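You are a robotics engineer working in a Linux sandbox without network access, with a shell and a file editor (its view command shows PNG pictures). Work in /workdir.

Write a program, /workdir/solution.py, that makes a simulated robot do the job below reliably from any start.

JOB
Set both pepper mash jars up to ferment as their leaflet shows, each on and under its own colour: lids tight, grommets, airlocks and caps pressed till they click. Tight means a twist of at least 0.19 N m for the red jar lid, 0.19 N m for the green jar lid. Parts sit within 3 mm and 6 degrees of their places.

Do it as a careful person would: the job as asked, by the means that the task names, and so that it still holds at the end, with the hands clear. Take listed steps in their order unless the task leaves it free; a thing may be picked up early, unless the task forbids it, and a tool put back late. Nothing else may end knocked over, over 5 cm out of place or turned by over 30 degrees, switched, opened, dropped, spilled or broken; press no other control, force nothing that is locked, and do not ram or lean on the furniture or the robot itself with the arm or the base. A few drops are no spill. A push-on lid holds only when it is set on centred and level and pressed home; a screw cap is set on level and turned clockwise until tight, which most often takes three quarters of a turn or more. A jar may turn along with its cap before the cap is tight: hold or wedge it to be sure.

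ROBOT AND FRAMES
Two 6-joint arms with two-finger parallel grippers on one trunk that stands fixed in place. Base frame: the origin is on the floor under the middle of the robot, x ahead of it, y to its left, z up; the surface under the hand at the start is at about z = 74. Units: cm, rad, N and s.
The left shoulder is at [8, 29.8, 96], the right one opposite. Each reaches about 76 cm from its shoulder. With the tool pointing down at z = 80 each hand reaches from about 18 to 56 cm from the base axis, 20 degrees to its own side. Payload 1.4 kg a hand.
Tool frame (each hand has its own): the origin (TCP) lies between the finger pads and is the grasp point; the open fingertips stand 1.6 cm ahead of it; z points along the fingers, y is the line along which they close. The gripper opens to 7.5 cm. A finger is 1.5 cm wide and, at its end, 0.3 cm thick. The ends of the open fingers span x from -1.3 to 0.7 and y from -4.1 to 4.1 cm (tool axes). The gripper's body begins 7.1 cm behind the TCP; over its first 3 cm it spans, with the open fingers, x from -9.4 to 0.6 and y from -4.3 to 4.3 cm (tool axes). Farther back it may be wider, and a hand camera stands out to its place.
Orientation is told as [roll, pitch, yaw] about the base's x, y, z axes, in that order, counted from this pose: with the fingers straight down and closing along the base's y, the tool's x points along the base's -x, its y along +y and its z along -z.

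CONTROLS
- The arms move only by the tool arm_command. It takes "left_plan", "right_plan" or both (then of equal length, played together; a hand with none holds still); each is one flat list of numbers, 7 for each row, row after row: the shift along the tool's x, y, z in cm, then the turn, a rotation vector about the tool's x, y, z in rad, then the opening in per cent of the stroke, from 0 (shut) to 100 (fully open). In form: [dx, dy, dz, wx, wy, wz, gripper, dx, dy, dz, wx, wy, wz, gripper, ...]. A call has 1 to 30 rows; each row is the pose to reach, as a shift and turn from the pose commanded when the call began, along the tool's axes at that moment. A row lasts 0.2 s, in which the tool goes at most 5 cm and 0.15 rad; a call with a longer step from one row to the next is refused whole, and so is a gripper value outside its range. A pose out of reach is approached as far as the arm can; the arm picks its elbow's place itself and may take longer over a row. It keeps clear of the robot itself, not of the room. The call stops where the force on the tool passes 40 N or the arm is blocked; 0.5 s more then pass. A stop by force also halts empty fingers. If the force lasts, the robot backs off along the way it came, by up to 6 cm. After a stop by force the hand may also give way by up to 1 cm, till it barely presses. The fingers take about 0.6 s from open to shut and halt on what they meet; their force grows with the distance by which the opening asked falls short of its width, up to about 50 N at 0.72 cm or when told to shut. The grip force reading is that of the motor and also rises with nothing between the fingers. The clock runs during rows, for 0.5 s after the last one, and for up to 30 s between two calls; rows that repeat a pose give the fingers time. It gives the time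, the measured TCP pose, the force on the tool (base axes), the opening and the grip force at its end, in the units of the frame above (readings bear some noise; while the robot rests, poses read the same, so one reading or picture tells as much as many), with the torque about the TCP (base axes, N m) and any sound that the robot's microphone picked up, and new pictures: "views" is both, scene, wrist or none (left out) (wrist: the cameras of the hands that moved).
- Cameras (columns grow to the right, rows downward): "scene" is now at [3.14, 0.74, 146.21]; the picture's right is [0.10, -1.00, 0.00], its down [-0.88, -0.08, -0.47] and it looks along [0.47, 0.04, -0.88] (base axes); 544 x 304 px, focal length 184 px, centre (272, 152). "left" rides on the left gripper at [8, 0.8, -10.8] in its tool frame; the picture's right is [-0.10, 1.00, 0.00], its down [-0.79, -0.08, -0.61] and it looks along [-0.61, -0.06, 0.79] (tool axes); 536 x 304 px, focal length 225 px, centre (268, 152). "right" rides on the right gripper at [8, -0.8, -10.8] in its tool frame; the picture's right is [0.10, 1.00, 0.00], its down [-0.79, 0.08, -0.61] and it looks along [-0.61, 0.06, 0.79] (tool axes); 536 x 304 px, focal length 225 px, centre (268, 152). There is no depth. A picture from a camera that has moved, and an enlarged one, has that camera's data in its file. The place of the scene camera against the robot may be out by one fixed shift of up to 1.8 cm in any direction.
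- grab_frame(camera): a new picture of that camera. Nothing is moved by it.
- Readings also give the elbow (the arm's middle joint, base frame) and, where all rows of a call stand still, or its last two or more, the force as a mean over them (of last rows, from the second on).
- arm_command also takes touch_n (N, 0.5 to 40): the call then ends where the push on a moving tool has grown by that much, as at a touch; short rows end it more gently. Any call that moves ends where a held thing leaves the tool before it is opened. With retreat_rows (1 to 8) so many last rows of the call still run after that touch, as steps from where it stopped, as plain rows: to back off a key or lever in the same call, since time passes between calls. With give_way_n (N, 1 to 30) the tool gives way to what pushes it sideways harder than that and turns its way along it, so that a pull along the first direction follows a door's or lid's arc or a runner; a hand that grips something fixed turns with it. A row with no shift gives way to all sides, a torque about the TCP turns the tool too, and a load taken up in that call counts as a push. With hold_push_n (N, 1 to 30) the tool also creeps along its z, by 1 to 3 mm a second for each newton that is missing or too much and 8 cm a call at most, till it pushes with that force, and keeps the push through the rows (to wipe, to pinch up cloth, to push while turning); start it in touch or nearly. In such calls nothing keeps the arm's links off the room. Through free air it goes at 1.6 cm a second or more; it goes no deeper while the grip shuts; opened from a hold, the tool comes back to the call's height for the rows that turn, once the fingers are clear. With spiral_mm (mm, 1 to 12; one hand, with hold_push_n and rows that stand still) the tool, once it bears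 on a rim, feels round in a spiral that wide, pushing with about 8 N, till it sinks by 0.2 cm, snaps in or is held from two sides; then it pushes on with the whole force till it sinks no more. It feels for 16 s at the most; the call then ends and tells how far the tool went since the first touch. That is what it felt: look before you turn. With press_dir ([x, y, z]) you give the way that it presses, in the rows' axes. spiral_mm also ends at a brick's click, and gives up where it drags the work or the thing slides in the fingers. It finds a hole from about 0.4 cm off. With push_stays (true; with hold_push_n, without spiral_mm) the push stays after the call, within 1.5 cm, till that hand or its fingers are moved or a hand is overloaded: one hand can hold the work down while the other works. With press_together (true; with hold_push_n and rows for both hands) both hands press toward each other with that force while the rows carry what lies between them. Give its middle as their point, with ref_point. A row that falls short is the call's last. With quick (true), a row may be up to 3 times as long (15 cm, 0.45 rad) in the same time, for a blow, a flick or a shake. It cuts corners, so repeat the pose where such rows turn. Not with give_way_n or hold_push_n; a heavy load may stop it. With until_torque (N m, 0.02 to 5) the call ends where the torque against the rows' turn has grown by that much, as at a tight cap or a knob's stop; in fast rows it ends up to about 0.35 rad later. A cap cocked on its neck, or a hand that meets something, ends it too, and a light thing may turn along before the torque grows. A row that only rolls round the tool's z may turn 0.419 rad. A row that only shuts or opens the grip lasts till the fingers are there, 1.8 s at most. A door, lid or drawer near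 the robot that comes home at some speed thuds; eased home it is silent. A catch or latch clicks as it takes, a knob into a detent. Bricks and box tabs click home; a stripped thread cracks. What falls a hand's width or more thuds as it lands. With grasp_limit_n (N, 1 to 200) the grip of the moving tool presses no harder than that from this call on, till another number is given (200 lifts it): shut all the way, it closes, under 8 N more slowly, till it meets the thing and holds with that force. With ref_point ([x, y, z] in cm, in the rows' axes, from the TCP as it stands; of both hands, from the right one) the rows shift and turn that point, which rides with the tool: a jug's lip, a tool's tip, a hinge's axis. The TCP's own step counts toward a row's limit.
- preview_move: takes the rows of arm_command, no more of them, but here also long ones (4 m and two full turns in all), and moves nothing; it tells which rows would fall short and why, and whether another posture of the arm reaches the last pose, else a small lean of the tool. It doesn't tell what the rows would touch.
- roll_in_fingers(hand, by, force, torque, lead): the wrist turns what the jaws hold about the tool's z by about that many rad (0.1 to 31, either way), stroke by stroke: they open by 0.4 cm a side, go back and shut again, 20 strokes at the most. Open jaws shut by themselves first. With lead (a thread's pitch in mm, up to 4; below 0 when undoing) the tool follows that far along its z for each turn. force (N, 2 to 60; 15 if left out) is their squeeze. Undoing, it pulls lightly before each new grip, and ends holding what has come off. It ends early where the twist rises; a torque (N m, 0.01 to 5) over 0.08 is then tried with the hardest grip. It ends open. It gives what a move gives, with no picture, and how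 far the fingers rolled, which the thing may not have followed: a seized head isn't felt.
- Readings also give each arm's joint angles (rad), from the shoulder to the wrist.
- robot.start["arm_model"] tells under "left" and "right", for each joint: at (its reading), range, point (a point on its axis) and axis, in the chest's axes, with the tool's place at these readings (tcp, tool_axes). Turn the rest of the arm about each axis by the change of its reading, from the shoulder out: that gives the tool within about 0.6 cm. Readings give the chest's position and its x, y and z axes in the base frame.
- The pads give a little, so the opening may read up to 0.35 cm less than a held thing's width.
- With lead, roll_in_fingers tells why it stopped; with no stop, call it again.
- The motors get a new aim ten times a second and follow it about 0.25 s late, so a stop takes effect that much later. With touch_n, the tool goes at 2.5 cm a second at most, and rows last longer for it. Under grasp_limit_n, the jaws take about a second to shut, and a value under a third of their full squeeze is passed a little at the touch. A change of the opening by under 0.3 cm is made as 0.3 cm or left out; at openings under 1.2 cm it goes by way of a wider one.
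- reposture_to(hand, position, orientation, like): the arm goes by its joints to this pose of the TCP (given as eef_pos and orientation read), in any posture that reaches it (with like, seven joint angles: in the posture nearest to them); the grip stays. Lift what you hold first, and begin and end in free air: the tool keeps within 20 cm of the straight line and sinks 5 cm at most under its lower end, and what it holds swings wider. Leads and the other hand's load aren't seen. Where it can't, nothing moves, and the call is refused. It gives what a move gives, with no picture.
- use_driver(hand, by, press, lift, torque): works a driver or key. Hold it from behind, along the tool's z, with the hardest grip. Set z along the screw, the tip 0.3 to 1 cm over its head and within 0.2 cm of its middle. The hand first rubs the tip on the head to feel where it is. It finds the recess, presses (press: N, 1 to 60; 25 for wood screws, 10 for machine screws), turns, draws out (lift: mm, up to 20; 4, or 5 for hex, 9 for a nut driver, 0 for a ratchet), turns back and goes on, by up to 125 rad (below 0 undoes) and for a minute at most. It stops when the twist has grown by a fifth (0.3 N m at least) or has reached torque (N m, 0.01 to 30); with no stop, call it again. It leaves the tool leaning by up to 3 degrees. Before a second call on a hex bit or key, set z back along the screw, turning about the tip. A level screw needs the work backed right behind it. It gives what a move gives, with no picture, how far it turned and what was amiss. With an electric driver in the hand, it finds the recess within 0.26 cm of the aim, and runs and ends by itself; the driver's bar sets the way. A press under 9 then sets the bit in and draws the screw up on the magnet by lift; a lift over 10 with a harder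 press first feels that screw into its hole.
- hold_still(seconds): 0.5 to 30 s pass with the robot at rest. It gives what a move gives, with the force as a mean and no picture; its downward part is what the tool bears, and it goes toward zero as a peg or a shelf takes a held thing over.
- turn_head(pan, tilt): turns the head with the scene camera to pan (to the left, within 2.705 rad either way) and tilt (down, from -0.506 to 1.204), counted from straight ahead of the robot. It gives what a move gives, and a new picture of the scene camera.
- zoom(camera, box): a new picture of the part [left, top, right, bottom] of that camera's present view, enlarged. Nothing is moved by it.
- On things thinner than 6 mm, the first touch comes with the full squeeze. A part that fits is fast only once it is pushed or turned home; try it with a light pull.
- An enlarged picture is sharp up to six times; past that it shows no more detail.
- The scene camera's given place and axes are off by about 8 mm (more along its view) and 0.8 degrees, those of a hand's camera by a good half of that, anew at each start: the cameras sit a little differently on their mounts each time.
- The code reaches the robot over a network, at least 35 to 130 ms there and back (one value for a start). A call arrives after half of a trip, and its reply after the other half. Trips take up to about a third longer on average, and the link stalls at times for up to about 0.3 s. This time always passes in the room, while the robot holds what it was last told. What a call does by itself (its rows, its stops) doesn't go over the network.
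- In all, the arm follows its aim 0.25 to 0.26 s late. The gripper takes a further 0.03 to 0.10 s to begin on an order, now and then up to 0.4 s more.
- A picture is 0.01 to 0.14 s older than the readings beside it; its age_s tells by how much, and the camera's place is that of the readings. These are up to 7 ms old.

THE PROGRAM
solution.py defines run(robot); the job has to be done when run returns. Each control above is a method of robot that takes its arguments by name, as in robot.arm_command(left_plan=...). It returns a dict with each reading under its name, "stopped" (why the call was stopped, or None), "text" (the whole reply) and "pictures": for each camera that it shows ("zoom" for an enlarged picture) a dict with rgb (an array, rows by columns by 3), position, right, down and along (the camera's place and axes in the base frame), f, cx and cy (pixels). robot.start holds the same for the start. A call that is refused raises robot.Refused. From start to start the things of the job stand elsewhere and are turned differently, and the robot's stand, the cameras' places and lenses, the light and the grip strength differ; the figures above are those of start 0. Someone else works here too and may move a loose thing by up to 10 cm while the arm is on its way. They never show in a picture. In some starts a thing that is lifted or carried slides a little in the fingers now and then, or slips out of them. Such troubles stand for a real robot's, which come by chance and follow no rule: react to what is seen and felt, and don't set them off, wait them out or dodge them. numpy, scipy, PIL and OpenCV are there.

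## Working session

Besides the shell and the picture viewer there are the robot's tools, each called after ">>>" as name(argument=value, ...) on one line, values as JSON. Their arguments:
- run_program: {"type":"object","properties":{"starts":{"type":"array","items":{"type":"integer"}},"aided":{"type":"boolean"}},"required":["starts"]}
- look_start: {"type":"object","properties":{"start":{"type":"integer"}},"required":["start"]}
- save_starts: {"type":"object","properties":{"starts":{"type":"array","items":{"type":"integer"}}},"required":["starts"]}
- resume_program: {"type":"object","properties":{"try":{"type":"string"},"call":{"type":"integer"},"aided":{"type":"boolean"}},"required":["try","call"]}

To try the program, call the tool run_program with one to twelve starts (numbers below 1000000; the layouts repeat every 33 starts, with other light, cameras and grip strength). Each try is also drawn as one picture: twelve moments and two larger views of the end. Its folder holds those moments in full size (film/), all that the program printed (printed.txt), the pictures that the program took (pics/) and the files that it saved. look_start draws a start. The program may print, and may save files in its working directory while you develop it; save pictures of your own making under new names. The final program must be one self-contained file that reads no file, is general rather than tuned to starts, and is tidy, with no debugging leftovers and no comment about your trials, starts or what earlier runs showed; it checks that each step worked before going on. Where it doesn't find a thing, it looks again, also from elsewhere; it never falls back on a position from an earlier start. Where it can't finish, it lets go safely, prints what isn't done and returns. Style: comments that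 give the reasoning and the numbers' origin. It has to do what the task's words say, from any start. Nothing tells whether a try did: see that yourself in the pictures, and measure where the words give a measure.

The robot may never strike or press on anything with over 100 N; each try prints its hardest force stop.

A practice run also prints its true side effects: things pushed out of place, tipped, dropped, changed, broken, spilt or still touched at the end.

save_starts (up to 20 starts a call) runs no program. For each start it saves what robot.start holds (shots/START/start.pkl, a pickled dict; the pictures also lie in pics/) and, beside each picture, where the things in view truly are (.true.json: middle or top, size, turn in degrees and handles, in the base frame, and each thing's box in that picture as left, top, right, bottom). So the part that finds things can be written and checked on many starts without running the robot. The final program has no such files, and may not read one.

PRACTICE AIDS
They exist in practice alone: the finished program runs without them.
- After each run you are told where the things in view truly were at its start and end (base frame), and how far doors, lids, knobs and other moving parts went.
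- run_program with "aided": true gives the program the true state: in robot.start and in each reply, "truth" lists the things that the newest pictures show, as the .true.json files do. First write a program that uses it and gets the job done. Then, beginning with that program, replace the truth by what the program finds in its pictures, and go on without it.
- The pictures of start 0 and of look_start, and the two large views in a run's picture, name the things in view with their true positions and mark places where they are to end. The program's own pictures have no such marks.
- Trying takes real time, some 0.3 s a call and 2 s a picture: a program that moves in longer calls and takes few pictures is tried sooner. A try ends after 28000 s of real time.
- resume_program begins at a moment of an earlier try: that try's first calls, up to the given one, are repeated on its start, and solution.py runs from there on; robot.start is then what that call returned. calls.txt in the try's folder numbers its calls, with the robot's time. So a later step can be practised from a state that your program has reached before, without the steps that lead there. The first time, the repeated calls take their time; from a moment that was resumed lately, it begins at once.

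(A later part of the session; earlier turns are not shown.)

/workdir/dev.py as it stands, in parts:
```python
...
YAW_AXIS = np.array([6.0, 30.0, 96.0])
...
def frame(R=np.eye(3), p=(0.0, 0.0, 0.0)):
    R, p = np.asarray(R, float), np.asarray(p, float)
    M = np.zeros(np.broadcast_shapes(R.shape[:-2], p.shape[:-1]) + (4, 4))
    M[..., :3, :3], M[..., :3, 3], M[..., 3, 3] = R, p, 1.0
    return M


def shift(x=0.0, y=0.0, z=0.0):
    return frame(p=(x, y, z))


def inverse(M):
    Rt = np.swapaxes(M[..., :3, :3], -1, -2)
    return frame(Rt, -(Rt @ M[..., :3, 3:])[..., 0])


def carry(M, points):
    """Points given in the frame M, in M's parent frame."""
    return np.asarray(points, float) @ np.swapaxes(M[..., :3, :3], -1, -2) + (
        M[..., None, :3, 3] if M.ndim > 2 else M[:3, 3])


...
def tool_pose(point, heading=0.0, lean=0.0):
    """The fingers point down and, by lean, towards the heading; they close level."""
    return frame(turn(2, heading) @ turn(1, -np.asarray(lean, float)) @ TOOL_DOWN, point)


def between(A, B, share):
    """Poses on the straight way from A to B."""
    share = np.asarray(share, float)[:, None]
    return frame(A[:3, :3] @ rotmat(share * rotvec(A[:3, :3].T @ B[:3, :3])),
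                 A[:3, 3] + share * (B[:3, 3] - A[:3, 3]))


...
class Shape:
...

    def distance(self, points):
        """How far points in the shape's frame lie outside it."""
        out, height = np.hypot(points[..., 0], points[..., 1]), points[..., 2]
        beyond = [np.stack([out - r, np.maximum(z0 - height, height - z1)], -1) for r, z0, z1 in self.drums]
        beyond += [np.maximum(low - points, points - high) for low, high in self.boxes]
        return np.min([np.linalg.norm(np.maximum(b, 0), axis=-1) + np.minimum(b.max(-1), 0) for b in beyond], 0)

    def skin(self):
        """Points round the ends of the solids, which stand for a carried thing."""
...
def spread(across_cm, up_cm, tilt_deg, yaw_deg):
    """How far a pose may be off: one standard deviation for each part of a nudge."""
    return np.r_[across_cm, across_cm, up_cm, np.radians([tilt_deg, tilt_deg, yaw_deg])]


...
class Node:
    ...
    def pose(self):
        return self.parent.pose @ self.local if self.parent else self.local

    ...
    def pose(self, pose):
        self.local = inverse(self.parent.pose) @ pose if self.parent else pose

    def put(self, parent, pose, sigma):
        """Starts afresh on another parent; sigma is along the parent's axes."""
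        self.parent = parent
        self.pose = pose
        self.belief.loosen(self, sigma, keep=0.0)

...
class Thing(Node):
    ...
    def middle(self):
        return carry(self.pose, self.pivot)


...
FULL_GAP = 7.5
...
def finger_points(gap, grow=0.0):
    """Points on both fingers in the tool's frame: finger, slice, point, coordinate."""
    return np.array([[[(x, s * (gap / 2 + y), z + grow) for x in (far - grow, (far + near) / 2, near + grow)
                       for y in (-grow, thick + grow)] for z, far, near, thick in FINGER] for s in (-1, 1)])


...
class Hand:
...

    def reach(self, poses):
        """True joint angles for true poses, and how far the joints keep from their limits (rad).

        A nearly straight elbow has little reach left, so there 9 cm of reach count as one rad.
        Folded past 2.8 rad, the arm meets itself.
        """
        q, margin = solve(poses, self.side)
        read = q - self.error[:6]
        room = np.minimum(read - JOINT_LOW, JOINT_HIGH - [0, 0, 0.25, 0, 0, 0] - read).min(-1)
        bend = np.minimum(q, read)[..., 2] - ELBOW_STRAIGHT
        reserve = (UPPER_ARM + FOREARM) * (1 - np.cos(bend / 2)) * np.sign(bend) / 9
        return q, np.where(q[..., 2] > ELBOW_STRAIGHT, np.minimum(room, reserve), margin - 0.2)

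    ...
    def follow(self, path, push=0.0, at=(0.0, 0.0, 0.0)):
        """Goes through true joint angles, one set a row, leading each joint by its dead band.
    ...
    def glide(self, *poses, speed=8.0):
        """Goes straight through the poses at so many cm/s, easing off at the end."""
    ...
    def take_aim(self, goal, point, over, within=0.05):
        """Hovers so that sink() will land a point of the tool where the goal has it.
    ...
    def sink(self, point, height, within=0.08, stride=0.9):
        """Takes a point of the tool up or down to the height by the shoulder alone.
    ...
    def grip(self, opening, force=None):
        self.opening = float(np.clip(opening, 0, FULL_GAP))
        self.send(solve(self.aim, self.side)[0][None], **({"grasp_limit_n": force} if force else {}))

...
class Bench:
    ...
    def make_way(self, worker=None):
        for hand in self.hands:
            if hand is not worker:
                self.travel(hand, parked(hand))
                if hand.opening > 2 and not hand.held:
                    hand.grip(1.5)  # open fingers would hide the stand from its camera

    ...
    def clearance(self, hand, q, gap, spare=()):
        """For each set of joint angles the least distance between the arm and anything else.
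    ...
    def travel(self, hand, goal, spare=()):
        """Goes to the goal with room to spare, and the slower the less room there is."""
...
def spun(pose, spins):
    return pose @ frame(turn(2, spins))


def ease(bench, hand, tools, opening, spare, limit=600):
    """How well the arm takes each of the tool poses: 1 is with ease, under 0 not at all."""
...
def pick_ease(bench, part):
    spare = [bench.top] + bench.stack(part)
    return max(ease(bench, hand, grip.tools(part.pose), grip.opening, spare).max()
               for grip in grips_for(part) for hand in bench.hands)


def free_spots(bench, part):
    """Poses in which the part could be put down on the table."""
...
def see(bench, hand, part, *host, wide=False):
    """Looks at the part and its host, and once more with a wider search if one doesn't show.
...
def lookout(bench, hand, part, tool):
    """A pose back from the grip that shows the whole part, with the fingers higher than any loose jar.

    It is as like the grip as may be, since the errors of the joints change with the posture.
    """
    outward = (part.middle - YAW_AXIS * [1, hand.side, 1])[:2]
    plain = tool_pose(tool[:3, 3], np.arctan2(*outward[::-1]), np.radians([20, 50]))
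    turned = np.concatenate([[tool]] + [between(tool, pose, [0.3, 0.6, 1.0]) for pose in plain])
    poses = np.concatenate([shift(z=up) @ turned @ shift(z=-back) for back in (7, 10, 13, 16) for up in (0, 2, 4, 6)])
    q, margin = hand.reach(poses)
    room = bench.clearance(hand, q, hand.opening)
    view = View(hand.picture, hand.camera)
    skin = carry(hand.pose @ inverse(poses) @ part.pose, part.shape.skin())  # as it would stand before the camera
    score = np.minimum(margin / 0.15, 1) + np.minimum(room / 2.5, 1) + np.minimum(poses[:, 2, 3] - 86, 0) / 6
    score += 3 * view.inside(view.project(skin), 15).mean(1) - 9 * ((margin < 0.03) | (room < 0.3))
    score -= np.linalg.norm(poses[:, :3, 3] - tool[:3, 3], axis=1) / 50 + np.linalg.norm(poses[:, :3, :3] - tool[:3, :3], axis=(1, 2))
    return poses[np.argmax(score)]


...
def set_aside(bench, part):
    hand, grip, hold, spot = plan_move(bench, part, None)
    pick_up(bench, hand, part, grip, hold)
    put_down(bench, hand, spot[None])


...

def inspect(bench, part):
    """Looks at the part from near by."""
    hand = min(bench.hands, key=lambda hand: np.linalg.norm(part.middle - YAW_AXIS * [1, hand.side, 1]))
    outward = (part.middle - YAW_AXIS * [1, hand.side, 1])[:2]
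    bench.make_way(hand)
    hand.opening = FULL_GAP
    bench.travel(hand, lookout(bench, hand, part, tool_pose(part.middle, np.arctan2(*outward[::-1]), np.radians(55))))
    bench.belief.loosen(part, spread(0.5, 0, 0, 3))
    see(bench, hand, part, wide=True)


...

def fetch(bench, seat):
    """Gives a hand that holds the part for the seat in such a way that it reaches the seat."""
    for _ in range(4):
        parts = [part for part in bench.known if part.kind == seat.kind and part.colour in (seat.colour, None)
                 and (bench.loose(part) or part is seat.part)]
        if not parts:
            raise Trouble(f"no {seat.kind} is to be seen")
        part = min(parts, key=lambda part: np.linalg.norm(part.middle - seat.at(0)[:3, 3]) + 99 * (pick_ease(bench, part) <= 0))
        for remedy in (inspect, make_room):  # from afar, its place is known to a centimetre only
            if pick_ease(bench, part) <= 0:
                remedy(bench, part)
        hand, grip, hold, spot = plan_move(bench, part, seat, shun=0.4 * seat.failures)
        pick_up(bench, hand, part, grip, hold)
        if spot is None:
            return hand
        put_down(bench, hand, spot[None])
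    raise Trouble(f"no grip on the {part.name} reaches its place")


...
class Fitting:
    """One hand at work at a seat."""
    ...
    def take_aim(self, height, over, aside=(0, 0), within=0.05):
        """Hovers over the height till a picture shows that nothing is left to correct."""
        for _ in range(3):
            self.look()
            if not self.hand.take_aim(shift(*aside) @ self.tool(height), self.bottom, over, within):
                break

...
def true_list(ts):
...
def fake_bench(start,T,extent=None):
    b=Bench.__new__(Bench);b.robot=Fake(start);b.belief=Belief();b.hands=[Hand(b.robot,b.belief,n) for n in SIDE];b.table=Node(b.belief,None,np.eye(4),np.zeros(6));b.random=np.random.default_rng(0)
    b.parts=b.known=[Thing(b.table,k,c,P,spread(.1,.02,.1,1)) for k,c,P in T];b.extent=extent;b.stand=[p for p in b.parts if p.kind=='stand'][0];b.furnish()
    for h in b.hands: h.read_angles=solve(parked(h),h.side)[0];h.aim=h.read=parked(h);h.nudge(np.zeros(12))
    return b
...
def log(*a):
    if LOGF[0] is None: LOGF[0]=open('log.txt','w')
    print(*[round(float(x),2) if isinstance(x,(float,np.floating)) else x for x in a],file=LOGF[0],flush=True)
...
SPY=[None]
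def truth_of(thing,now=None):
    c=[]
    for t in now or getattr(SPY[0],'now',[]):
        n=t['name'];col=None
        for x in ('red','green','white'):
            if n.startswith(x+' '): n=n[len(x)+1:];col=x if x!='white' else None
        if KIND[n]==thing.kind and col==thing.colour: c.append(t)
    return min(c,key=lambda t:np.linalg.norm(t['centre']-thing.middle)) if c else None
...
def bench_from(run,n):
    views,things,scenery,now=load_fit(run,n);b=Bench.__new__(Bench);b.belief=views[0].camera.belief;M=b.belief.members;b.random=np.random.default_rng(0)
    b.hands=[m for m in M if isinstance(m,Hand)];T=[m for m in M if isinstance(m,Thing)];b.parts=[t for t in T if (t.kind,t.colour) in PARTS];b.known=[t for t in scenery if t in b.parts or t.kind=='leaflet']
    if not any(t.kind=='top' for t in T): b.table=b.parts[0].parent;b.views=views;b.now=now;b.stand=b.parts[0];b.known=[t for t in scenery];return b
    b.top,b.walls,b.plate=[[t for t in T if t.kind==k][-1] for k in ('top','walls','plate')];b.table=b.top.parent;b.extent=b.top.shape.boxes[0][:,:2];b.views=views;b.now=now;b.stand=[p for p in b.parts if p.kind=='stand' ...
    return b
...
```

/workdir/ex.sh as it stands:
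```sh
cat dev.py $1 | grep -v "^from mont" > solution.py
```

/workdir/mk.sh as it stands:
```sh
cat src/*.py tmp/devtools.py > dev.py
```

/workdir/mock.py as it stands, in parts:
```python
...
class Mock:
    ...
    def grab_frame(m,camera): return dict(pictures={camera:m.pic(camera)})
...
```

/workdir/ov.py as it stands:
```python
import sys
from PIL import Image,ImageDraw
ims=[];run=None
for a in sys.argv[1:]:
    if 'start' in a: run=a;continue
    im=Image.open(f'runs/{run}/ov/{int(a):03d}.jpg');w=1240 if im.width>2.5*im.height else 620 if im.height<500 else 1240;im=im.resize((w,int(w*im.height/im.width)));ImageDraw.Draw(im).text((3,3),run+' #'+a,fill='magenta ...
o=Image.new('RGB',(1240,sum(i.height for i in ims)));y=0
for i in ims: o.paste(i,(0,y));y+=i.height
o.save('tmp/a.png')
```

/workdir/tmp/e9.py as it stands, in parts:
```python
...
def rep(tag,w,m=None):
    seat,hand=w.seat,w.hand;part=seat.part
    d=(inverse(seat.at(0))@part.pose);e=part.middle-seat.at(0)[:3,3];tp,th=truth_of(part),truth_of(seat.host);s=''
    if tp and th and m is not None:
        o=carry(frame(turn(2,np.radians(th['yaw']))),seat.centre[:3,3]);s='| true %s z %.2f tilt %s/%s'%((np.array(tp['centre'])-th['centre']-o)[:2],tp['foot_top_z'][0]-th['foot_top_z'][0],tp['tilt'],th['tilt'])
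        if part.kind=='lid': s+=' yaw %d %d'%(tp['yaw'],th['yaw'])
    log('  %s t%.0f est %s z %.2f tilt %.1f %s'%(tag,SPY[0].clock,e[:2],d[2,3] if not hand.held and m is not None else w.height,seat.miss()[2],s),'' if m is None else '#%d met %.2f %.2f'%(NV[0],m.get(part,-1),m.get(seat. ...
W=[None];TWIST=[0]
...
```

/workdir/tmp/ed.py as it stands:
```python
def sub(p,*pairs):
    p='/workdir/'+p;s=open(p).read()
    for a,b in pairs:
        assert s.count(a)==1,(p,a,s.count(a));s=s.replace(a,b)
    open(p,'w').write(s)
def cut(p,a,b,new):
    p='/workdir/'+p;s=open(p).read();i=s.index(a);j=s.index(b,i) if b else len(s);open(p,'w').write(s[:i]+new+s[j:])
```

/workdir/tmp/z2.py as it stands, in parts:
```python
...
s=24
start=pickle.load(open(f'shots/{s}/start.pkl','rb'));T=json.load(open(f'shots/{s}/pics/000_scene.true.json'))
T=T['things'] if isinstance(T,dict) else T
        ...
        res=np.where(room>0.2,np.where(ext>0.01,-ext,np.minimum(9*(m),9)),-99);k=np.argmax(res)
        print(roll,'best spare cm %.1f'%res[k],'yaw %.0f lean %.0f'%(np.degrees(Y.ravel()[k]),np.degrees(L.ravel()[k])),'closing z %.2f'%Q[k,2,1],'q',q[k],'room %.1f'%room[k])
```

```bash
cd /workdir && cat > tmp/x.py <<'EOF'
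from ed import *
sub('src/j_job.py',
('''def inspect(bench, part):
    """Looks at the part from near by."""
    hand = min(bench.hands, key=lambda hand: np.linalg.norm(part.middle - YAW_AXIS * [1, hand.side, 1]))
    outward = (part.middle - YAW_AXIS * [1, hand.side, 1])[:2]
    bench.make_way(hand)
    hand.opening = FULL_GAP
    bench.travel(hand, lookout(bench, hand, part, tool_pose(part.middle, np.arctan2(*outward[::-1]), np.radians(55))))
''','''def inspect(bench, part):
    """Looks at the part from near by."""
    hand = min(bench.hands, key=lambda hand: hand.distance(part.middle))
    bench.make_way(hand)
    hand.opening = FULL_GAP
    bench.travel(hand, lookout(bench, hand, part, tool_pose(part.middle, hand.bearing(part.middle), np.radians(55))))
'''),
('''    outward = (part.middle - YAW_AXIS * [1, hand.side, 1])[:2]
    plain = tool_pose(tool[:3, 3], np.arctan2(*outward[::-1]), np.radians([20, 50]))
''','''    plain = tool_pose(tool[:3, 3], hand.bearing(part.middle), np.radians([20, 50]))
'''),
('''def fetch(bench, seat):''','''def draw_nearer(bench, part):
    """Slides a squat part that is too far for a grip over the table, under the shut fingertips.

    Rolled on its side, the hand can lie flatter before its camera meets the table, and reaches 6 cm farther.
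    """
    hand, spots = min(bench.hands, key=lambda hand: hand.distance(part.middle)), free_spots(bench, part)[:, :3, 3]
    ways = spots[hand.distance(spots) < hand.distance(part.middle) - 6] - part.pose[:3, 3]
    if part.kind not in ("weight", "lid", "cap") or hand.distance(part.middle) < 66 or not len(ways):
        return
    way, tips = frame(p=min(ways, key=np.linalg.norm) * [1, 1, 0]), finger_points(0)[:, 0].reshape(-1, 3)
    yaws, leans, rolls = np.radians(np.mgrid[-15:16:5, 50:81:3, -90:91:10]).reshape(3, -1)
    tools = spun(tool_pose(np.zeros(3), hand.bearing(part.middle) + yaws, leans), rolls)
    tips = tips[np.argmin(tools[:, 2, :3] @ tips.T, 1)]
    spot = shift(y=1.3 * (part.kind == "lid"), z=part.shape.high[2])  # beside the hole of a lid
    tools[:, :3, 3] = (frame(p=part.pose[:3, 3]) @ spot)[:3, 3] - (tools[:, :3, :3] @ tips[..., None])[..., 0]
    score = np.minimum(*(ease(bench, hand, poses, 0, [part]) for poses in (tools, way @ tools)))
    if score.max() <= 0:
        return
    hold, tip = inverse(part.pose) @ tools[np.argmax(score)], tips[np.argmax(score)]
    bench.make_way(hand)
    hand.grip(0, 3)
    for over in (2.5, 0.8):
        bench.travel(hand, shift(z=over) @ part.pose @ hold, [part])
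        see(bench, hand, part)
    tool = part.pose @ hold
    hand.take_aim(tool, tip, 0.7, within=0.15)
    hand.sink(tip, carry(tool, tip)[2], within=0.15)
    path = between(tool, way @ tool, np.r_[0, 0, np.linspace(0, 1, 20), 1, 1])
    hand.follow(hand.reach(path)[0], push=np.r_[1, np.full(21, 2.5), 1, 0], at=tip)
    hand.glide(shift(z=2.5) @ hand.pose, speed=5)
    part.put(bench.table, way @ part.pose, spread(1.0, 0.02, 0.2, 20))
    see(bench, hand, part, wide=True)


def fetch(bench, seat):'''),
('''for remedy in (inspect, make_room):''','''for remedy in (inspect, make_room, draw_nearer):'''))
sub('src/g_hand.py',
('''    def reach(self, poses):''','''    def distance(self, points):
        """How far points are from the arm's yaw axis."""
        return np.hypot(points[..., 0] - YAW_AXIS[0], points[..., 1] - self.side * YAW_AXIS[1])

    def bearing(self, point):
        return np.arctan2(point[1] - self.side * YAW_AXIS[1], point[0] - YAW_AXIS[0])

    def reach(self, poses):'''))
EOF
PYTHONPATH=tmp python3 tmp/x.py && sh mk.sh && cat > tmp/e13.py <<'EOF'
_dn=draw_nearer
def draw_nearer(bench,part):
    log('== draw',part.name,part.middle,truth_of(part),'call',SPY[0].calls,'#%d'%NV[0])
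    _dn(bench,part)
    log('   drawn',part.middle,truth_of(part),'call',SPY[0].calls,'#%d'%NV[0],[h.angles for h in bench.hands])
def work_through(bench,seats):
    part=max([p for p in bench.known if p.kind=='weight'],key=lambda p:p.middle[0])
    log(pick_ease(bench,part));inspect(bench,part);log(pick_ease(bench,part));draw_nearer(bench,part);log(pick_ease(bench,part))
    set_aside(bench,part)
EOF
cat tmp/e9.py tmp/e13.py > tmp/e_.py; sh ex.sh tmp/e_.py; cat > tmp/z3.py <<'EOF'
from dev import *
import dev,json
s=24
start=pickle.load(open(f'shots/{s}/start.pkl','rb'));T=json.load(open(f'shots/{s}/pics/000_scene.true.json'))
T=T['things'] if isinstance(T,dict) else T
b=fake_bench(start,true_list(T),np.array([[24,-26],[87.5,47.7]]))
w=max([p for p in b.parts if p.kind=='weight'],key=lambda p:p.middle[0]);h=b.hands[0]
_e=ease
def e(bench,hand,poses,*a):
    r=_e(bench,hand,poses,*a);k=np.argmax(r);print(r.max(),(r>0).sum(),poses[k],hand.reach(poses[k]));return r
dev.ease=e
try: draw_nearer(b,w)
except Exception as x: print(repr(x))
EOF
./py tmp/z3.py
```

```text
0.0026023788528247026 1 [[-0.39  0.08  0.92 78.36]
 [ 0.86  0.39  0.33 41.85]
 [-0.33  0.92 -0.22 76.98]
 [ 0.    0.    0.    1.  ]] (array([-0.04,  1.68,  0.51, -0.38,  1.87, -1.15]), array(0.05))
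0.9508195666055298 334 [[-0.62 -0.26  0.74 69.26]
 [-0.17  0.97  0.2  39.8 ]
 [-0.77  0.   -0.64 77.63]
 [ 0.    0.    0.    1.  ]] (array([-0.13,  1.12,  1.14,  0.01,  1.67,  0.08]), array(0.57))
```

```bash
cd /workdir && sed -i 's/np.mgrid\[-15:16:5, 50:81:3, -90:91:10\]/np.mgrid[-30:31:5, 50:86:3, -110:111:10]/' src/j_job.py && sh mk.sh && sh ex.sh tmp/e_.py
```

```text
(no output)
```

>>> run_program(starts=[24], aided=true)

```text
start 24: the program ran to its end; ended at 90 s after 65 calls; force stops 0; side effects: none; picture: runs/037_start24/film.png
truly, at the start (base frame, cm): jar stand middle [55.5, 17.6, 75.6], turned -5.0 degrees; red mash jar middle [37.6, 14.0, 78.6], turned -27.0 degrees; glass weight middle [79.5, 42.8, 75.1], turned 25.0 degrees; white airlock bell middle [35.0, 24.9, 75.5], turned 154.0 degrees; green mash jar middle [41.5, -7.3, 78.6], turned -180.0 degrees; glass weight middle [54.2, 4.7, 75.1], turned -17.0 degrees; white airlock bell middle [42.9, 5.2, 75.5], turned 86.0 degrees; red jar lid middle [58.3, 29.8, 74.9], turned 90.0 degrees; red grommet middle [39.6, 27.0, 74.8], turned -42.0 degrees; red airlock middle [49.1, 42.1, 75.7], turned 165.0 degrees; red airlock cap middle [39.8, 47.3, 74.8], turned -39.0 degrees; green jar lid middle [57.0, -3.8, 74.9], turned 75.0 degrees; green grommet middle [38.2, 4.9, 74.8], turned -70.0 degrees; green airlock middle [67.6, -5.8, 75.7], turned 91.0 degrees; green airlock cap middle [40.9, -15.2, 74.8], turned -123.0 degrees; airlock rack middle [59.0, 43.5, 75.2], turned -90.0 degrees
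truly, at the end (base frame, cm): jar stand middle [55.5, 17.6, 75.6], turned -5.0 degrees; red mash jar middle [37.6, 14.0, 78.6], turned -27.0 degrees; glass weight middle [35.2, 0.1, 75.1], turned -41.0 degrees; white airlock bell middle [35.0, 24.9, 75.5], turned 154.0 degrees; green mash jar middle [41.5, -7.3, 78.6], turned -180.0 degrees; glass weight middle [54.2, 4.7, 75.1], turned -17.0 degrees; white airlock bell middle [42.9, 5.2, 75.5], turned 86.0 degrees; red jar lid middle [58.3, 29.8, 74.9], turned 90.0 degrees; red airlock middle [49.1, 42.1, 75.7], turned 165.0 degrees; green jar lid middle [57.0, -3.8, 74.9], turned 75.0 degrees; green grommet middle [38.2, 4.9, 74.8], turned -70.0 degrees; green airlock middle [67.6, -5.8, 75.7], turned 91.0 degrees; green airlock cap middle [40.9, -15.2, 74.8], turned -123.0 degrees; airlock rack middle [59.0, -13.5, 75.2], turned -90.0 degrees
Not done: the jar of the red jar
Not done: the jar of the green jar
Not done: the weight of the red jar
Not done: the weight of the green jar
Not done: the lid of the red jar
Not done: the lid of the green jar
Not done: the grommet of the red jar
Not done: the grommet of the green jar
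Not done: the airlock of the red jar
Not done: the airlock of the green jar
Not done: the bell of the red jar
Not done: the bell of the green jar
Not done: the cap of the red jar
Not done: the cap of the green jar
```

```bash
cd /workdir && cut -c1-330 runs/037_start24/log.txt; ./py ov.py 037_start24 11 12 13 14
```

```text
bearings #16 table [ 0.6  -0.74] stand err [array([ 0.34, -0.39])] [array([-0.1,  0.3, -0.8, -0. , -0.3, -0. ]), array([-0.7,  0.5, -0.8,  1.1,  1.1,  0.5])]
-0.01
-0.05
== draw weight [80.1  42.6  75.07] {'name': 'glass weight', 'centre': [79.5, 42.8, 75.1], 'size': [3.8, 3.8, 2.3], 'yaw': 25.0, 'tilt': 0, 'foot_top_z': [74.0, 76.3]} call 26 #17
   drawn [71.4  43.13 75.07] {'name': 'glass weight', 'centre': [71.0, 43.3, 75.1], 'size': [3.8, 3.8, 2.3], 'yaw': 25.0, 'tilt': 0, 'foot_top_z': [74.0, 76.3]} call 41 #20 [array([-0.18,  1.08,  1.51, -0.63,  1.38, -1.12]), array([-0.34, -0.53,  1.71,  1.4 ,  1.26, -0.45])]
0.86
== aside weight t61 call 41
  pick weight [71.4  43.13 75.07] left [ 0.88 50.    0.    1.  ] #20
    picked gap 1.34 hold err [-0.09 -0.03 -0.09 -0.61  0.27 -0.14] t78
END t90
```

View /workdir/tmp/a.png

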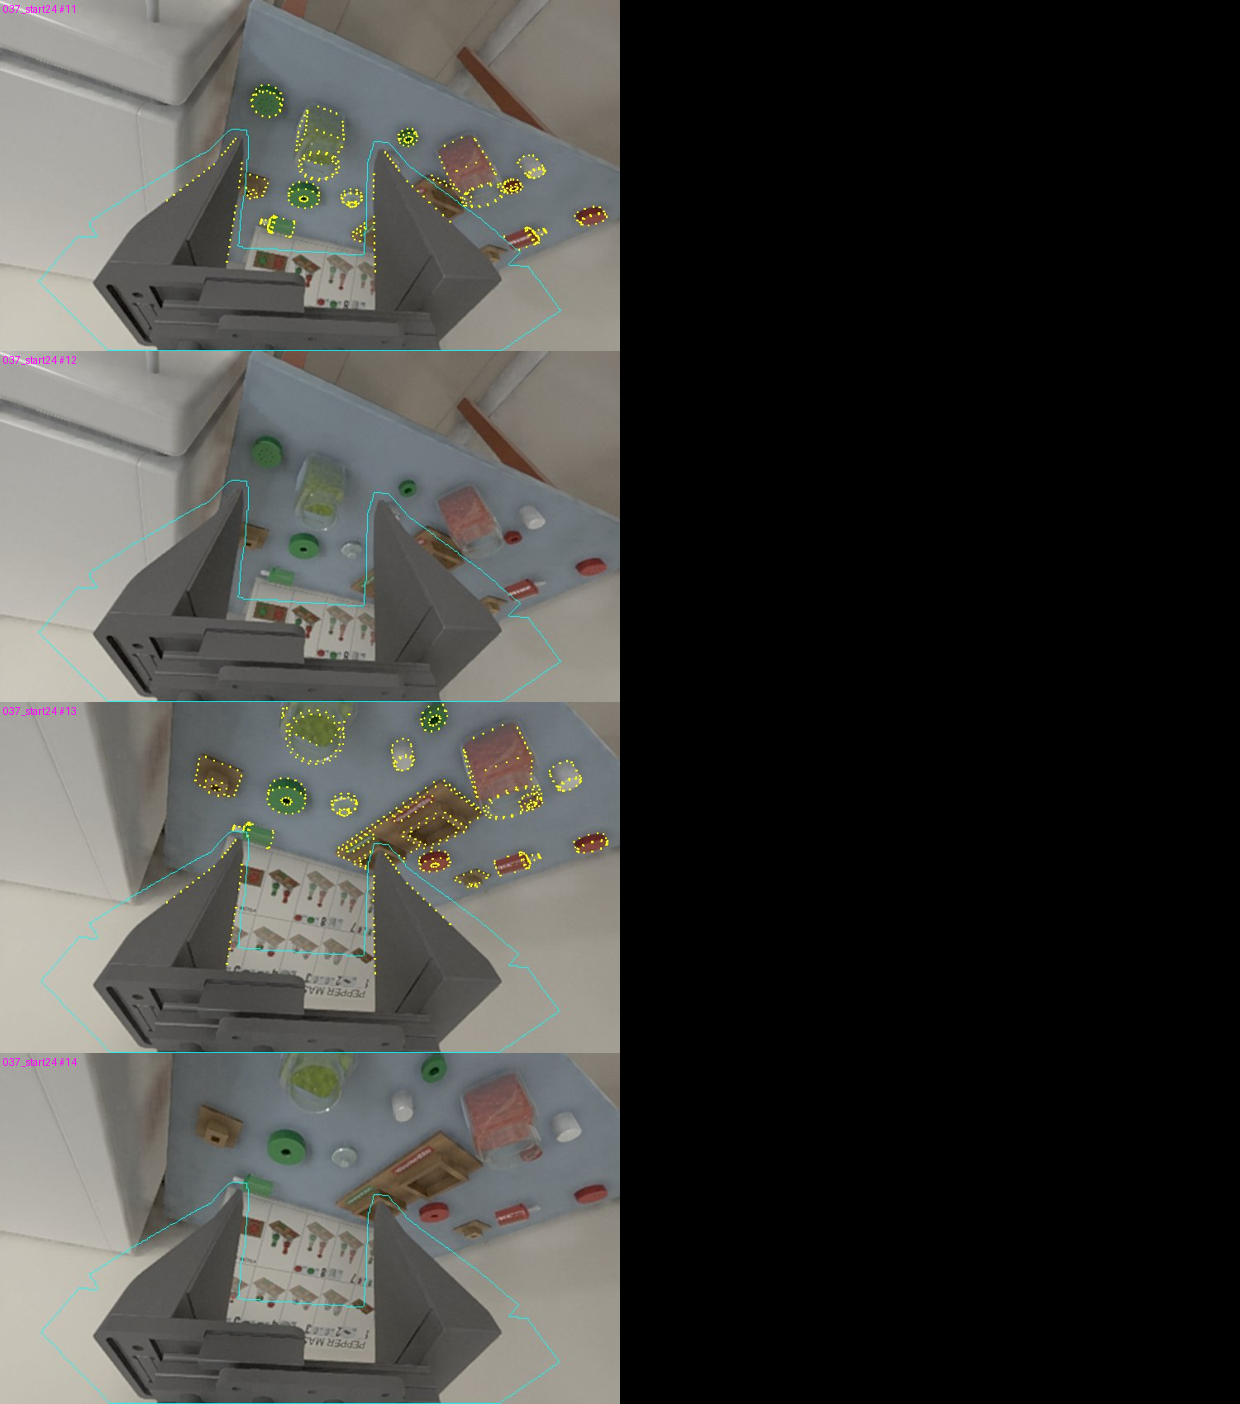

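```bash
cd /workdir && cat > tmp/z3.py <<'EOF'
from dev import *
import dev,json
b=bench_from('037_start24',18);print(b.extent)
w=max([p for p in b.parts if p.kind=='weight'],key=lambda p:p.middle[0]);h=b.hands[0]
_e=ease
def e(bench,hand,poses,*a):
    r=_e(bench,hand,poses,*a);k=np.argmax(r);q,m=hand.reach(poses[k]);print('%.2f'%r.max(),(r>0).sum(),'lean %.0f'%np.degrees(np.arccos(-poses[k,2,2])),q,m,bench.clearance(hand,q[None],0,a[1]));return r
dev.ease=e
p0=w.pose
for d in ((0,0),(.7,0),(0,.8),(1.5,0),(-2,0),(0,-50)):
    w.pose=shift(*d)@p0;print(d)
    try: draw_nearer(b,w)
    except Exception as x: print(repr(x)[:50])
EOF
./py tmp/z3.py; ./py ov.py 037_start24 18 19 20
```

```text
[[ 29.5 -18.5]
 [ 92.5  55. ]]
(0, 0)
0.11 125 lean 71 [-0.22  1.54  0.69 -0.33  1.6   1.23] 0.14642153219211645 [1.52]
0.95 960 lean 50 [-0.16  1.24  0.89  0.16  1.78  0.18] 0.29873518105431607 [2.09]
AttributeError("'Fake' object has no attribute 'ar
(0.7, 0)
0.05 47 lean 74 [-0.14  1.58  0.66 -0.39  1.43 -1.26] 0.12728685694836409 [0.88]
0.95 960 lean 50 [-0.16  1.24  0.89  0.16  1.77  0.17] 0.29935889684902 [2.09]
AttributeError("'Fake' object has no attribute 'ar
(0, 0.8)
0.10 106 lean 71 [-0.23  1.55  0.67 -0.32  1.6   1.23] 0.1313594838961856 [1.52]
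0.95 970 lean 50 [-0.17  1.23  0.92  0.13  1.71  0.12] 0.3245610838262688 [1.95]
AttributeError("'Fake' object has no attribute 'ar
(1.5, 0)
0.00 2 lean 77 [-0.14  1.67  0.52 -0.39  1.43 -1.26] 0.05699357476789445 [0.19]
0.95 960 lean 50 [-0.16  1.24  0.89  0.15  1.77  0.17] 0.3000529048424391 [2.09]
(-2, 0)
0.33 457 lean 65 [-0.18  1.39  0.87 -0.24  1.81  1.16] 0.2828295283150253 [1.93]
0.95 969 lean 50 [-0.16  1.24  0.89  0.16  1.78  0.18] 0.2968634090193276 [2.09]
AttributeError("'Fake' object has no attribute 'ar
(0, -50)
-0.21 0 lean 83 [ 0.29  1.89  0.24 -0.43  1.83  1.6 ] -0.2356083260342659 [-5.12]
0.69 332 lean 50 [ 0.26  1.28  0.83  0.17  1.55 -0.19] 0.24547113285935054 [1.55]
```

View /workdir/tmp/a.png

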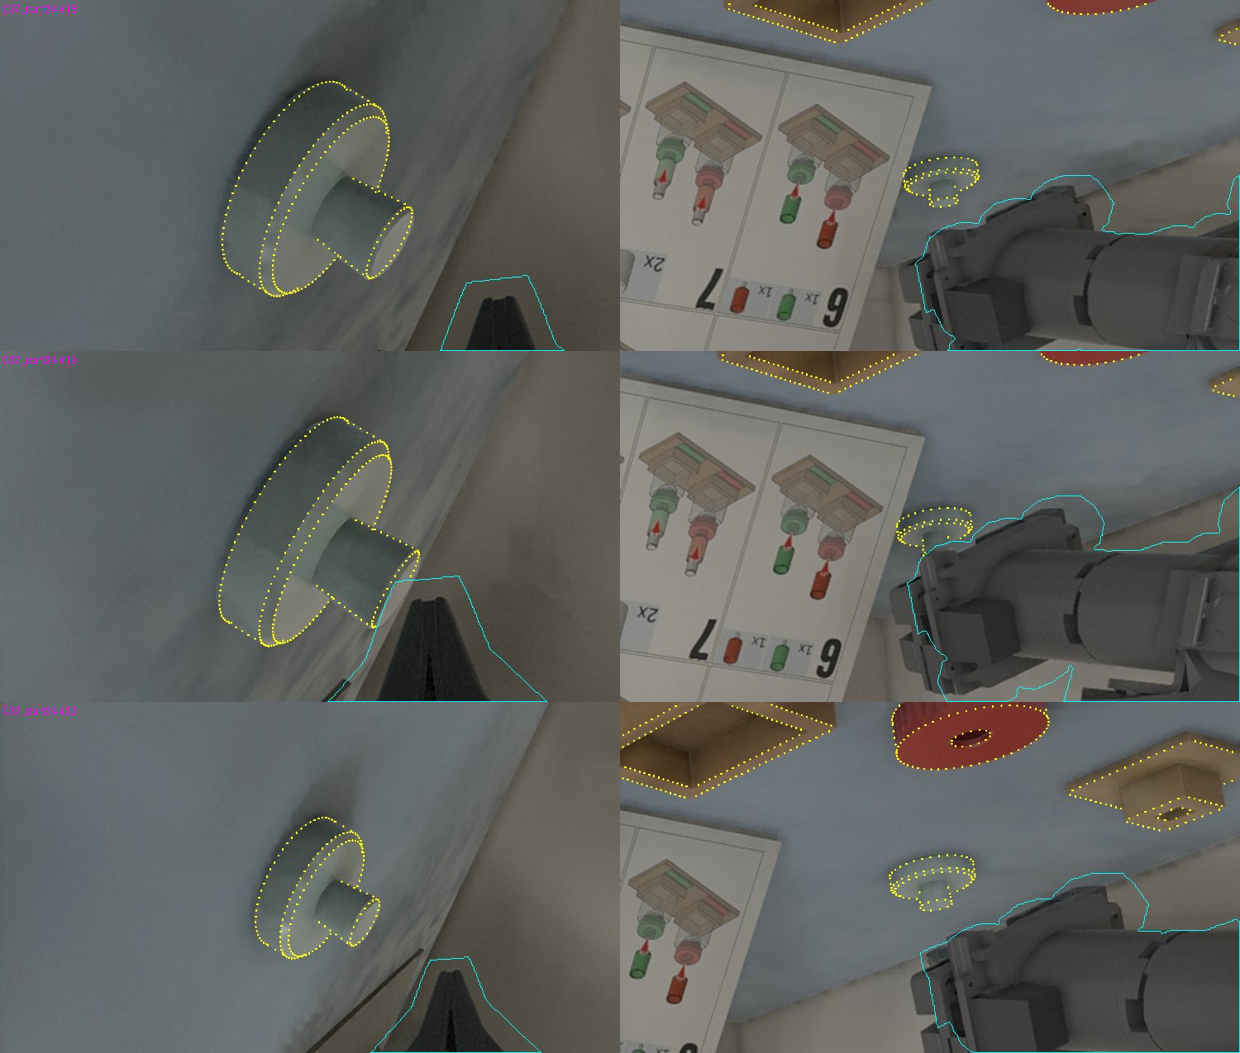

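```bash
cd /workdir && head -5 tmp/e13.py > tmp/e14.py && cat >> tmp/e14.py <<'EOF'
_so=Fitting.set_on
def so(s):
    _so(s);log('  set on')
Fitting.set_on=so
_lg=let_go
def let_go(hand,*a,**k):
    w=W[0]
    if w and hand.held and hand.held.kind=='lid' and not w.seat.fast: hand.robot.grab_frame(camera=hand.name);rep('lid held',w,{})
    _lg(hand,*a,**k)
EOF
cat tmp/e14.py >> tmp/e9.py; sh ex.sh tmp/e9.py; cat tmp/wt.py
```

```text
import sys,glob,re,gzip,pickle
from dev import *
from multiprocessing import Pool
def job(d):
    marks=[];cur=None;last=0
    for l in open(d+'/log.txt'):
        m=re.match(r'== (\w+) (\w+)',l)
        if m:
            if cur and last: marks.append((cur,last))
            cur=m[1][0]+m[2][:3]
        m=re.search(r'#(\d+) met',l)
        if m: last=int(m[1])
    marks.append((cur,last));out={'red':[],'green':[]}
    for name,n in marks:
        now=pickle.load(gzip.open(f'{d}/ov/{n:03d}.pkl'))[3]
        for c in out:
            j=[t for t in now if t['name']==c+' mash jar']
            w=[t for t in now if 'weight' in t['name'] and j and np.hypot(*(np.array(t['centre'])-j[0]['centre'])[:2])<1]
            if w:
                o=np.rint(10*(np.array(w[0]['centre'])-j[0]['centre'])[:2]).astype(int).tolist()
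                if not out[c] or out[c][-1][1]!=o: out[c].append((name,o))
    return d[5:]+'\n'+'\n'.join('   '+c[0]+' '+' '.join('%s%d,%d'%(a,*b) for a,b in v) for c,v in out.items())
with Pool(2) as p: print('\n'.join(p.map(job,sorted(glob.glob(f'runs/{sys.argv[1]}_start*')))))
```

>>> run_program(starts=[25,24,20,22], aided=true)

```text
start 25: the program ran to its end; ended at 1046 s after 899 calls; force stops 0; side effects: none; picture: runs/038_start25/film.png
truly, at the start (base frame, cm): jar stand middle [53.3, 13.9, 75.6], turned -92.0 degrees; red mash jar middle [72.6, 43.5, 78.6], turned -18.0 degrees; glass weight middle [39.2, 10.3, 75.1], turned 93.0 degrees; white airlock bell middle [43.7, 22.6, 75.5], turned 16.0 degrees; green mash jar middle [70.9, -13.0, 78.6], turned 46.0 degrees; glass weight middle [66.2, -2.8, 75.1], turned 142.0 degrees; white airlock bell middle [40.6, -0.5, 75.5], turned -72.0 degrees; red jar lid middle [40.5, 52.0, 74.9], turned -26.0 degrees; red grommet middle [43.9, 31.6, 74.8], turned -168.0 degrees; red airlock cap middle [64.0, 34.8, 74.8], turned -145.0 degrees; green jar lid middle [50.7, -8.3, 74.9], turned 67.0 degrees; green grommet middle [38.0, 21.5, 74.8], turned 177.0 degrees; green airlock middle [64.6, 21.1, 75.7], turned 158.0 degrees; green airlock cap middle [40.6, -9.1, 74.8], turned 167.0 degrees; airlock rack middle [59.0, 43.5, 75.2], turned -90.0 degrees; airlock rack middle [59.0, -13.5, 75.2], turned -90.0 degrees
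truly, at the end (base frame, cm): jar stand middle [53.3, 13.9, 75.6], turned -92.0 degrees; red mash jar middle [54.2, 19.7, 79.8], turned -94.0 degrees; glass weight middle [54.3, 19.6, 82.1], turned 100.0 degrees; green mash jar middle [53.6, 8.1, 79.8], turned 88.0 degrees; glass weight middle [53.6, 8.1, 82.1], turned 144.0 degrees; white airlock bell middle [40.6, -0.5, 75.5], turned -72.0 degrees; red jar lid middle [54.2, 19.7, 83.9], turned 101.0 degrees; red grommet middle [54.2, 19.7, 85.0], turned -178.0 degrees; red airlock middle [54.2, 19.7, 87.5], turned 159.0 degrees; red airlock cap middle [54.2, 19.7, 90.8], turned -161.0 degrees; green jar lid middle [53.6, 8.1, 83.9], turned -25.0 degrees; green grommet middle [53.6, 8.1, 85.0], turned 150.0 degrees; green airlock middle [64.6, 21.1, 75.7], turned 158.0 degrees; green airlock cap middle [40.6, -9.1, 74.8], turned 167.0 degrees
red jar: the red jar has slid in the fingers
green airlock: no free way for the left hand
green airlock: no free way for the left hand
green airlock: no free way for the left hand
green airlock: no free way for the left hand
green airlock: no free way for the left hand
green airlock: no free way for the left hand
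Not done: the airlock of the green jar
Not done: the bell of the green jar
Not done: the cap of the green jar

start 24: the program ran to its end; ended at 1337 s after 1148 calls; force stops 0; side effects: none; picture: runs/038_start24/film.png
truly, at the start (base frame, cm): jar stand middle [55.5, 17.6, 75.6], turned -5.0 degrees; red mash jar middle [37.6, 14.0, 78.6], turned -27.0 degrees; glass weight middle [79.5, 42.8, 75.1], turned 25.0 degrees; white airlock bell middle [35.0, 24.9, 75.5], turned 154.0 degrees; green mash jar middle [41.5, -7.3, 78.6], turned -180.0 degrees; glass weight middle [54.2, 4.7, 75.1], turned -17.0 degrees; white airlock bell middle [42.9, 5.2, 75.5], turned 86.0 degrees; red jar lid middle [58.3, 29.8, 74.9], turned 90.0 degrees; red grommet middle [39.6, 27.0, 74.8], turned -42.0 degrees; red airlock middle [49.1, 42.1, 75.7], turned 165.0 degrees; red airlock cap middle [39.8, 47.3, 74.8], turned -39.0 degrees; green jar lid middle [57.0, -3.8, 74.9], turned 75.0 degrees; green grommet middle [38.2, 4.9, 74.8], turned -70.0 degrees; green airlock middle [67.6, -5.8, 75.7], turned 91.0 degrees; green airlock cap middle [40.9, -15.2, 74.8], turned -123.0 degrees; airlock rack middle [59.0, 43.5, 75.2], turned -90.0 degrees
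truly, at the end (base frame, cm): jar stand middle [55.5, 17.6, 75.6], turned -5.0 degrees; red mash jar middle [49.9, 18.8, 79.8], turned -5.0 degrees; glass weight middle [61.4, 17.8, 82.1], turned -1.0 degrees; green mash jar middle [61.4, 17.6, 79.8], turned 173.0 degrees; glass weight middle [49.9, 18.9, 82.1], turned -4.0 degrees; red jar lid middle [49.9, 18.8, 83.9], turned -39.0 degrees; red grommet middle [49.9, 18.8, 85.0], turned -73.0 degrees; red airlock middle [49.9, 18.8, 87.5], turned 156.0 degrees; red airlock cap middle [49.9, 18.8, 90.8], turned -95.0 degrees; green jar lid middle [61.4, 17.6, 83.9], turned -22.0 degrees; green grommet middle [61.4, 17.6, 85.0], turned -77.0 degrees; green airlock middle [61.4, 17.6, 87.5], turned -100.0 degrees; green airlock cap middle [61.4, 17.6, 90.8], turned -52.0 degrees
green weight: the weight is out of reach
green weight: no room for the left hand
green weight: no room for the left hand
green weight: the weight is not where it should be
green weight: the weight is not where it should be

start 20: the program ran to its end; ended at 671 s after 615 calls; force stops 0; side effects: mash lid green is still touched; picture: runs/038_start20/film.png
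truly, at the start (base frame, cm): jar stand middle [58.2, 7.8, 75.6], turned -99.0 degrees; red mash jar middle [48.6, 29.7, 78.6], turned -45.0 degrees; glass weight middle [43.2, -3.2, 75.1], turned 146.0 degrees; white airlock bell middle [35.0, 31.7, 75.5], turned 161.0 degrees; green mash jar middle [74.0, -25.4, 78.6], turned 177.0 degrees; glass weight middle [49.9, -16.6, 75.1], turned 102.0 degrees; white airlock bell middle [65.6, -26.6, 75.5], turned -106.0 degrees; red jar lid middle [42.0, 5.6, 74.9], turned -71.0 degrees; red grommet middle [45.2, 12.7, 74.8], turned 143.0 degrees; red airlock middle [54.7, 40.1, 75.7], turned -78.0 degrees; red airlock cap middle [37.8, 13.4, 74.8], turned -21.0 degrees; green jar lid middle [50.4, -25.2, 74.9], turned -9.0 degrees; green grommet middle [38.1, -10.3, 74.8], turned 9.0 degrees; green airlock middle [56.7, -14.3, 75.7], turned -116.0 degrees; green airlock cap middle [36.5, -17.8, 74.8], turned -64.0 degrees; airlock rack middle [59.0, 33.5, 75.2], turned -90.0 degrees
truly, at the end (base frame, cm): jar stand middle [58.2, 7.8, 75.6], turned -99.0 degrees; red mash jar middle [59.8, 13.4, 79.8], turned -102.0 degrees; glass weight middle [59.8, 13.5, 82.1], turned 176.0 degrees; white airlock bell middle [35.0, 31.7, 75.5], turned 161.0 degrees; green mash jar middle [57.8, 2.0, 79.8], turned -99.0 degrees; glass weight middle [57.8, 2.0, 82.1], turned 116.0 degrees; white airlock bell middle [65.6, -26.6, 75.5], turned -106.0 degrees; red jar lid middle [59.8, 13.4, 83.9], turned 160.0 degrees; red airlock middle [54.7, 40.1, 75.7], turned -78.0 degrees; red airlock cap middle [37.8, 13.4, 74.8], turned -21.0 degrees; green jar lid middle [45.3, -14.3, 74.9], turned -27.0 degrees; green grommet middle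 [38.1, -10.3, 74.8], turned 9.0 degrees; green airlock middle [56.7, -14.3, 75.7], turned -116.0 degrees; green airlock cap middle [36.5, -17.8, 74.8], turned -64.0 degrees; airlock rack middle [59.0, -23.5, 75.2], turned -90.0 degrees; airlock leaflet middle [79.7, 0.9, 87.3], turned -84.0 degrees
green jar: the green jar doesn't go in

start 22: the program ran to its end; ended at 1011 s after 957 calls; force stops 0; side effects: none; picture: runs/038_start22/film.png
truly, at the start (base frame, cm): jar stand middle [58.5, 6.6, 75.6], turned -102.0 degrees; red mash jar middle [67.9, 35.8, 78.6], turned -72.0 degrees; glass weight middle [46.8, 28.5, 75.1], turned -14.0 degrees; white airlock bell middle [43.1, 14.4, 75.5], turned 167.0 degrees; green mash jar middle [36.8, -5.0, 78.6], turned -172.0 degrees; glass weight middle [54.6, -11.5, 75.1], turned -51.0 degrees; white airlock bell middle [52.4, -20.3, 75.5], turned 119.0 degrees; red jar lid middle [35.4, 10.5, 74.9], turned -141.0 degrees; red grommet middle [45.5, 8.1, 74.8], turned -129.0 degrees; red airlock middle [39.9, 20.5, 75.7], turned -162.0 degrees; red airlock cap middle [37.8, 31.8, 74.8], turned -71.0 degrees; green jar lid middle [42.9, -13.4, 74.9], turned -86.0 degrees; green grommet middle [36.5, 2.6, 74.8], turned 23.0 degrees; green airlock middle [45.8, -1.4, 75.7], turned -75.0 degrees; green airlock cap middle [43.3, -23.6, 74.8], turned -117.0 degrees; airlock rack middle [59.0, 33.5, 75.2], turned -90.0 degrees
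truly, at the end (base frame, cm): jar stand middle [58.5, 6.6, 75.6], turned -102.0 degrees; red mash jar middle [60.3, 12.1, 79.8], turned -104.0 degrees; glass weight middle [60.5, 12.1, 82.1], turned -23.0 degrees; green mash jar middle [57.9, 0.8, 79.8], turned -104.0 degrees; glass weight middle [57.8, 0.8, 82.1], turned -53.0 degrees; red jar lid middle [60.3, 12.1, 83.9], turned 102.0 degrees; red grommet middle [60.3, 12.1, 85.0], turned -101.0 degrees; red airlock middle [60.3, 12.1, 87.5], turned 156.0 degrees; red airlock cap middle [60.3, 12.1, 90.8], turned -130.0 degrees; green jar lid middle [57.9, 0.8, 83.9], turned 141.0 degrees; green grommet middle [57.9, 0.8, 85.0], turned 41.0 degrees; green airlock middle [57.9, 0.8, 87.5], turned -143.0 degrees; green airlock cap middle [57.9, 0.8, 90.8], turned -73.0 degrees
```

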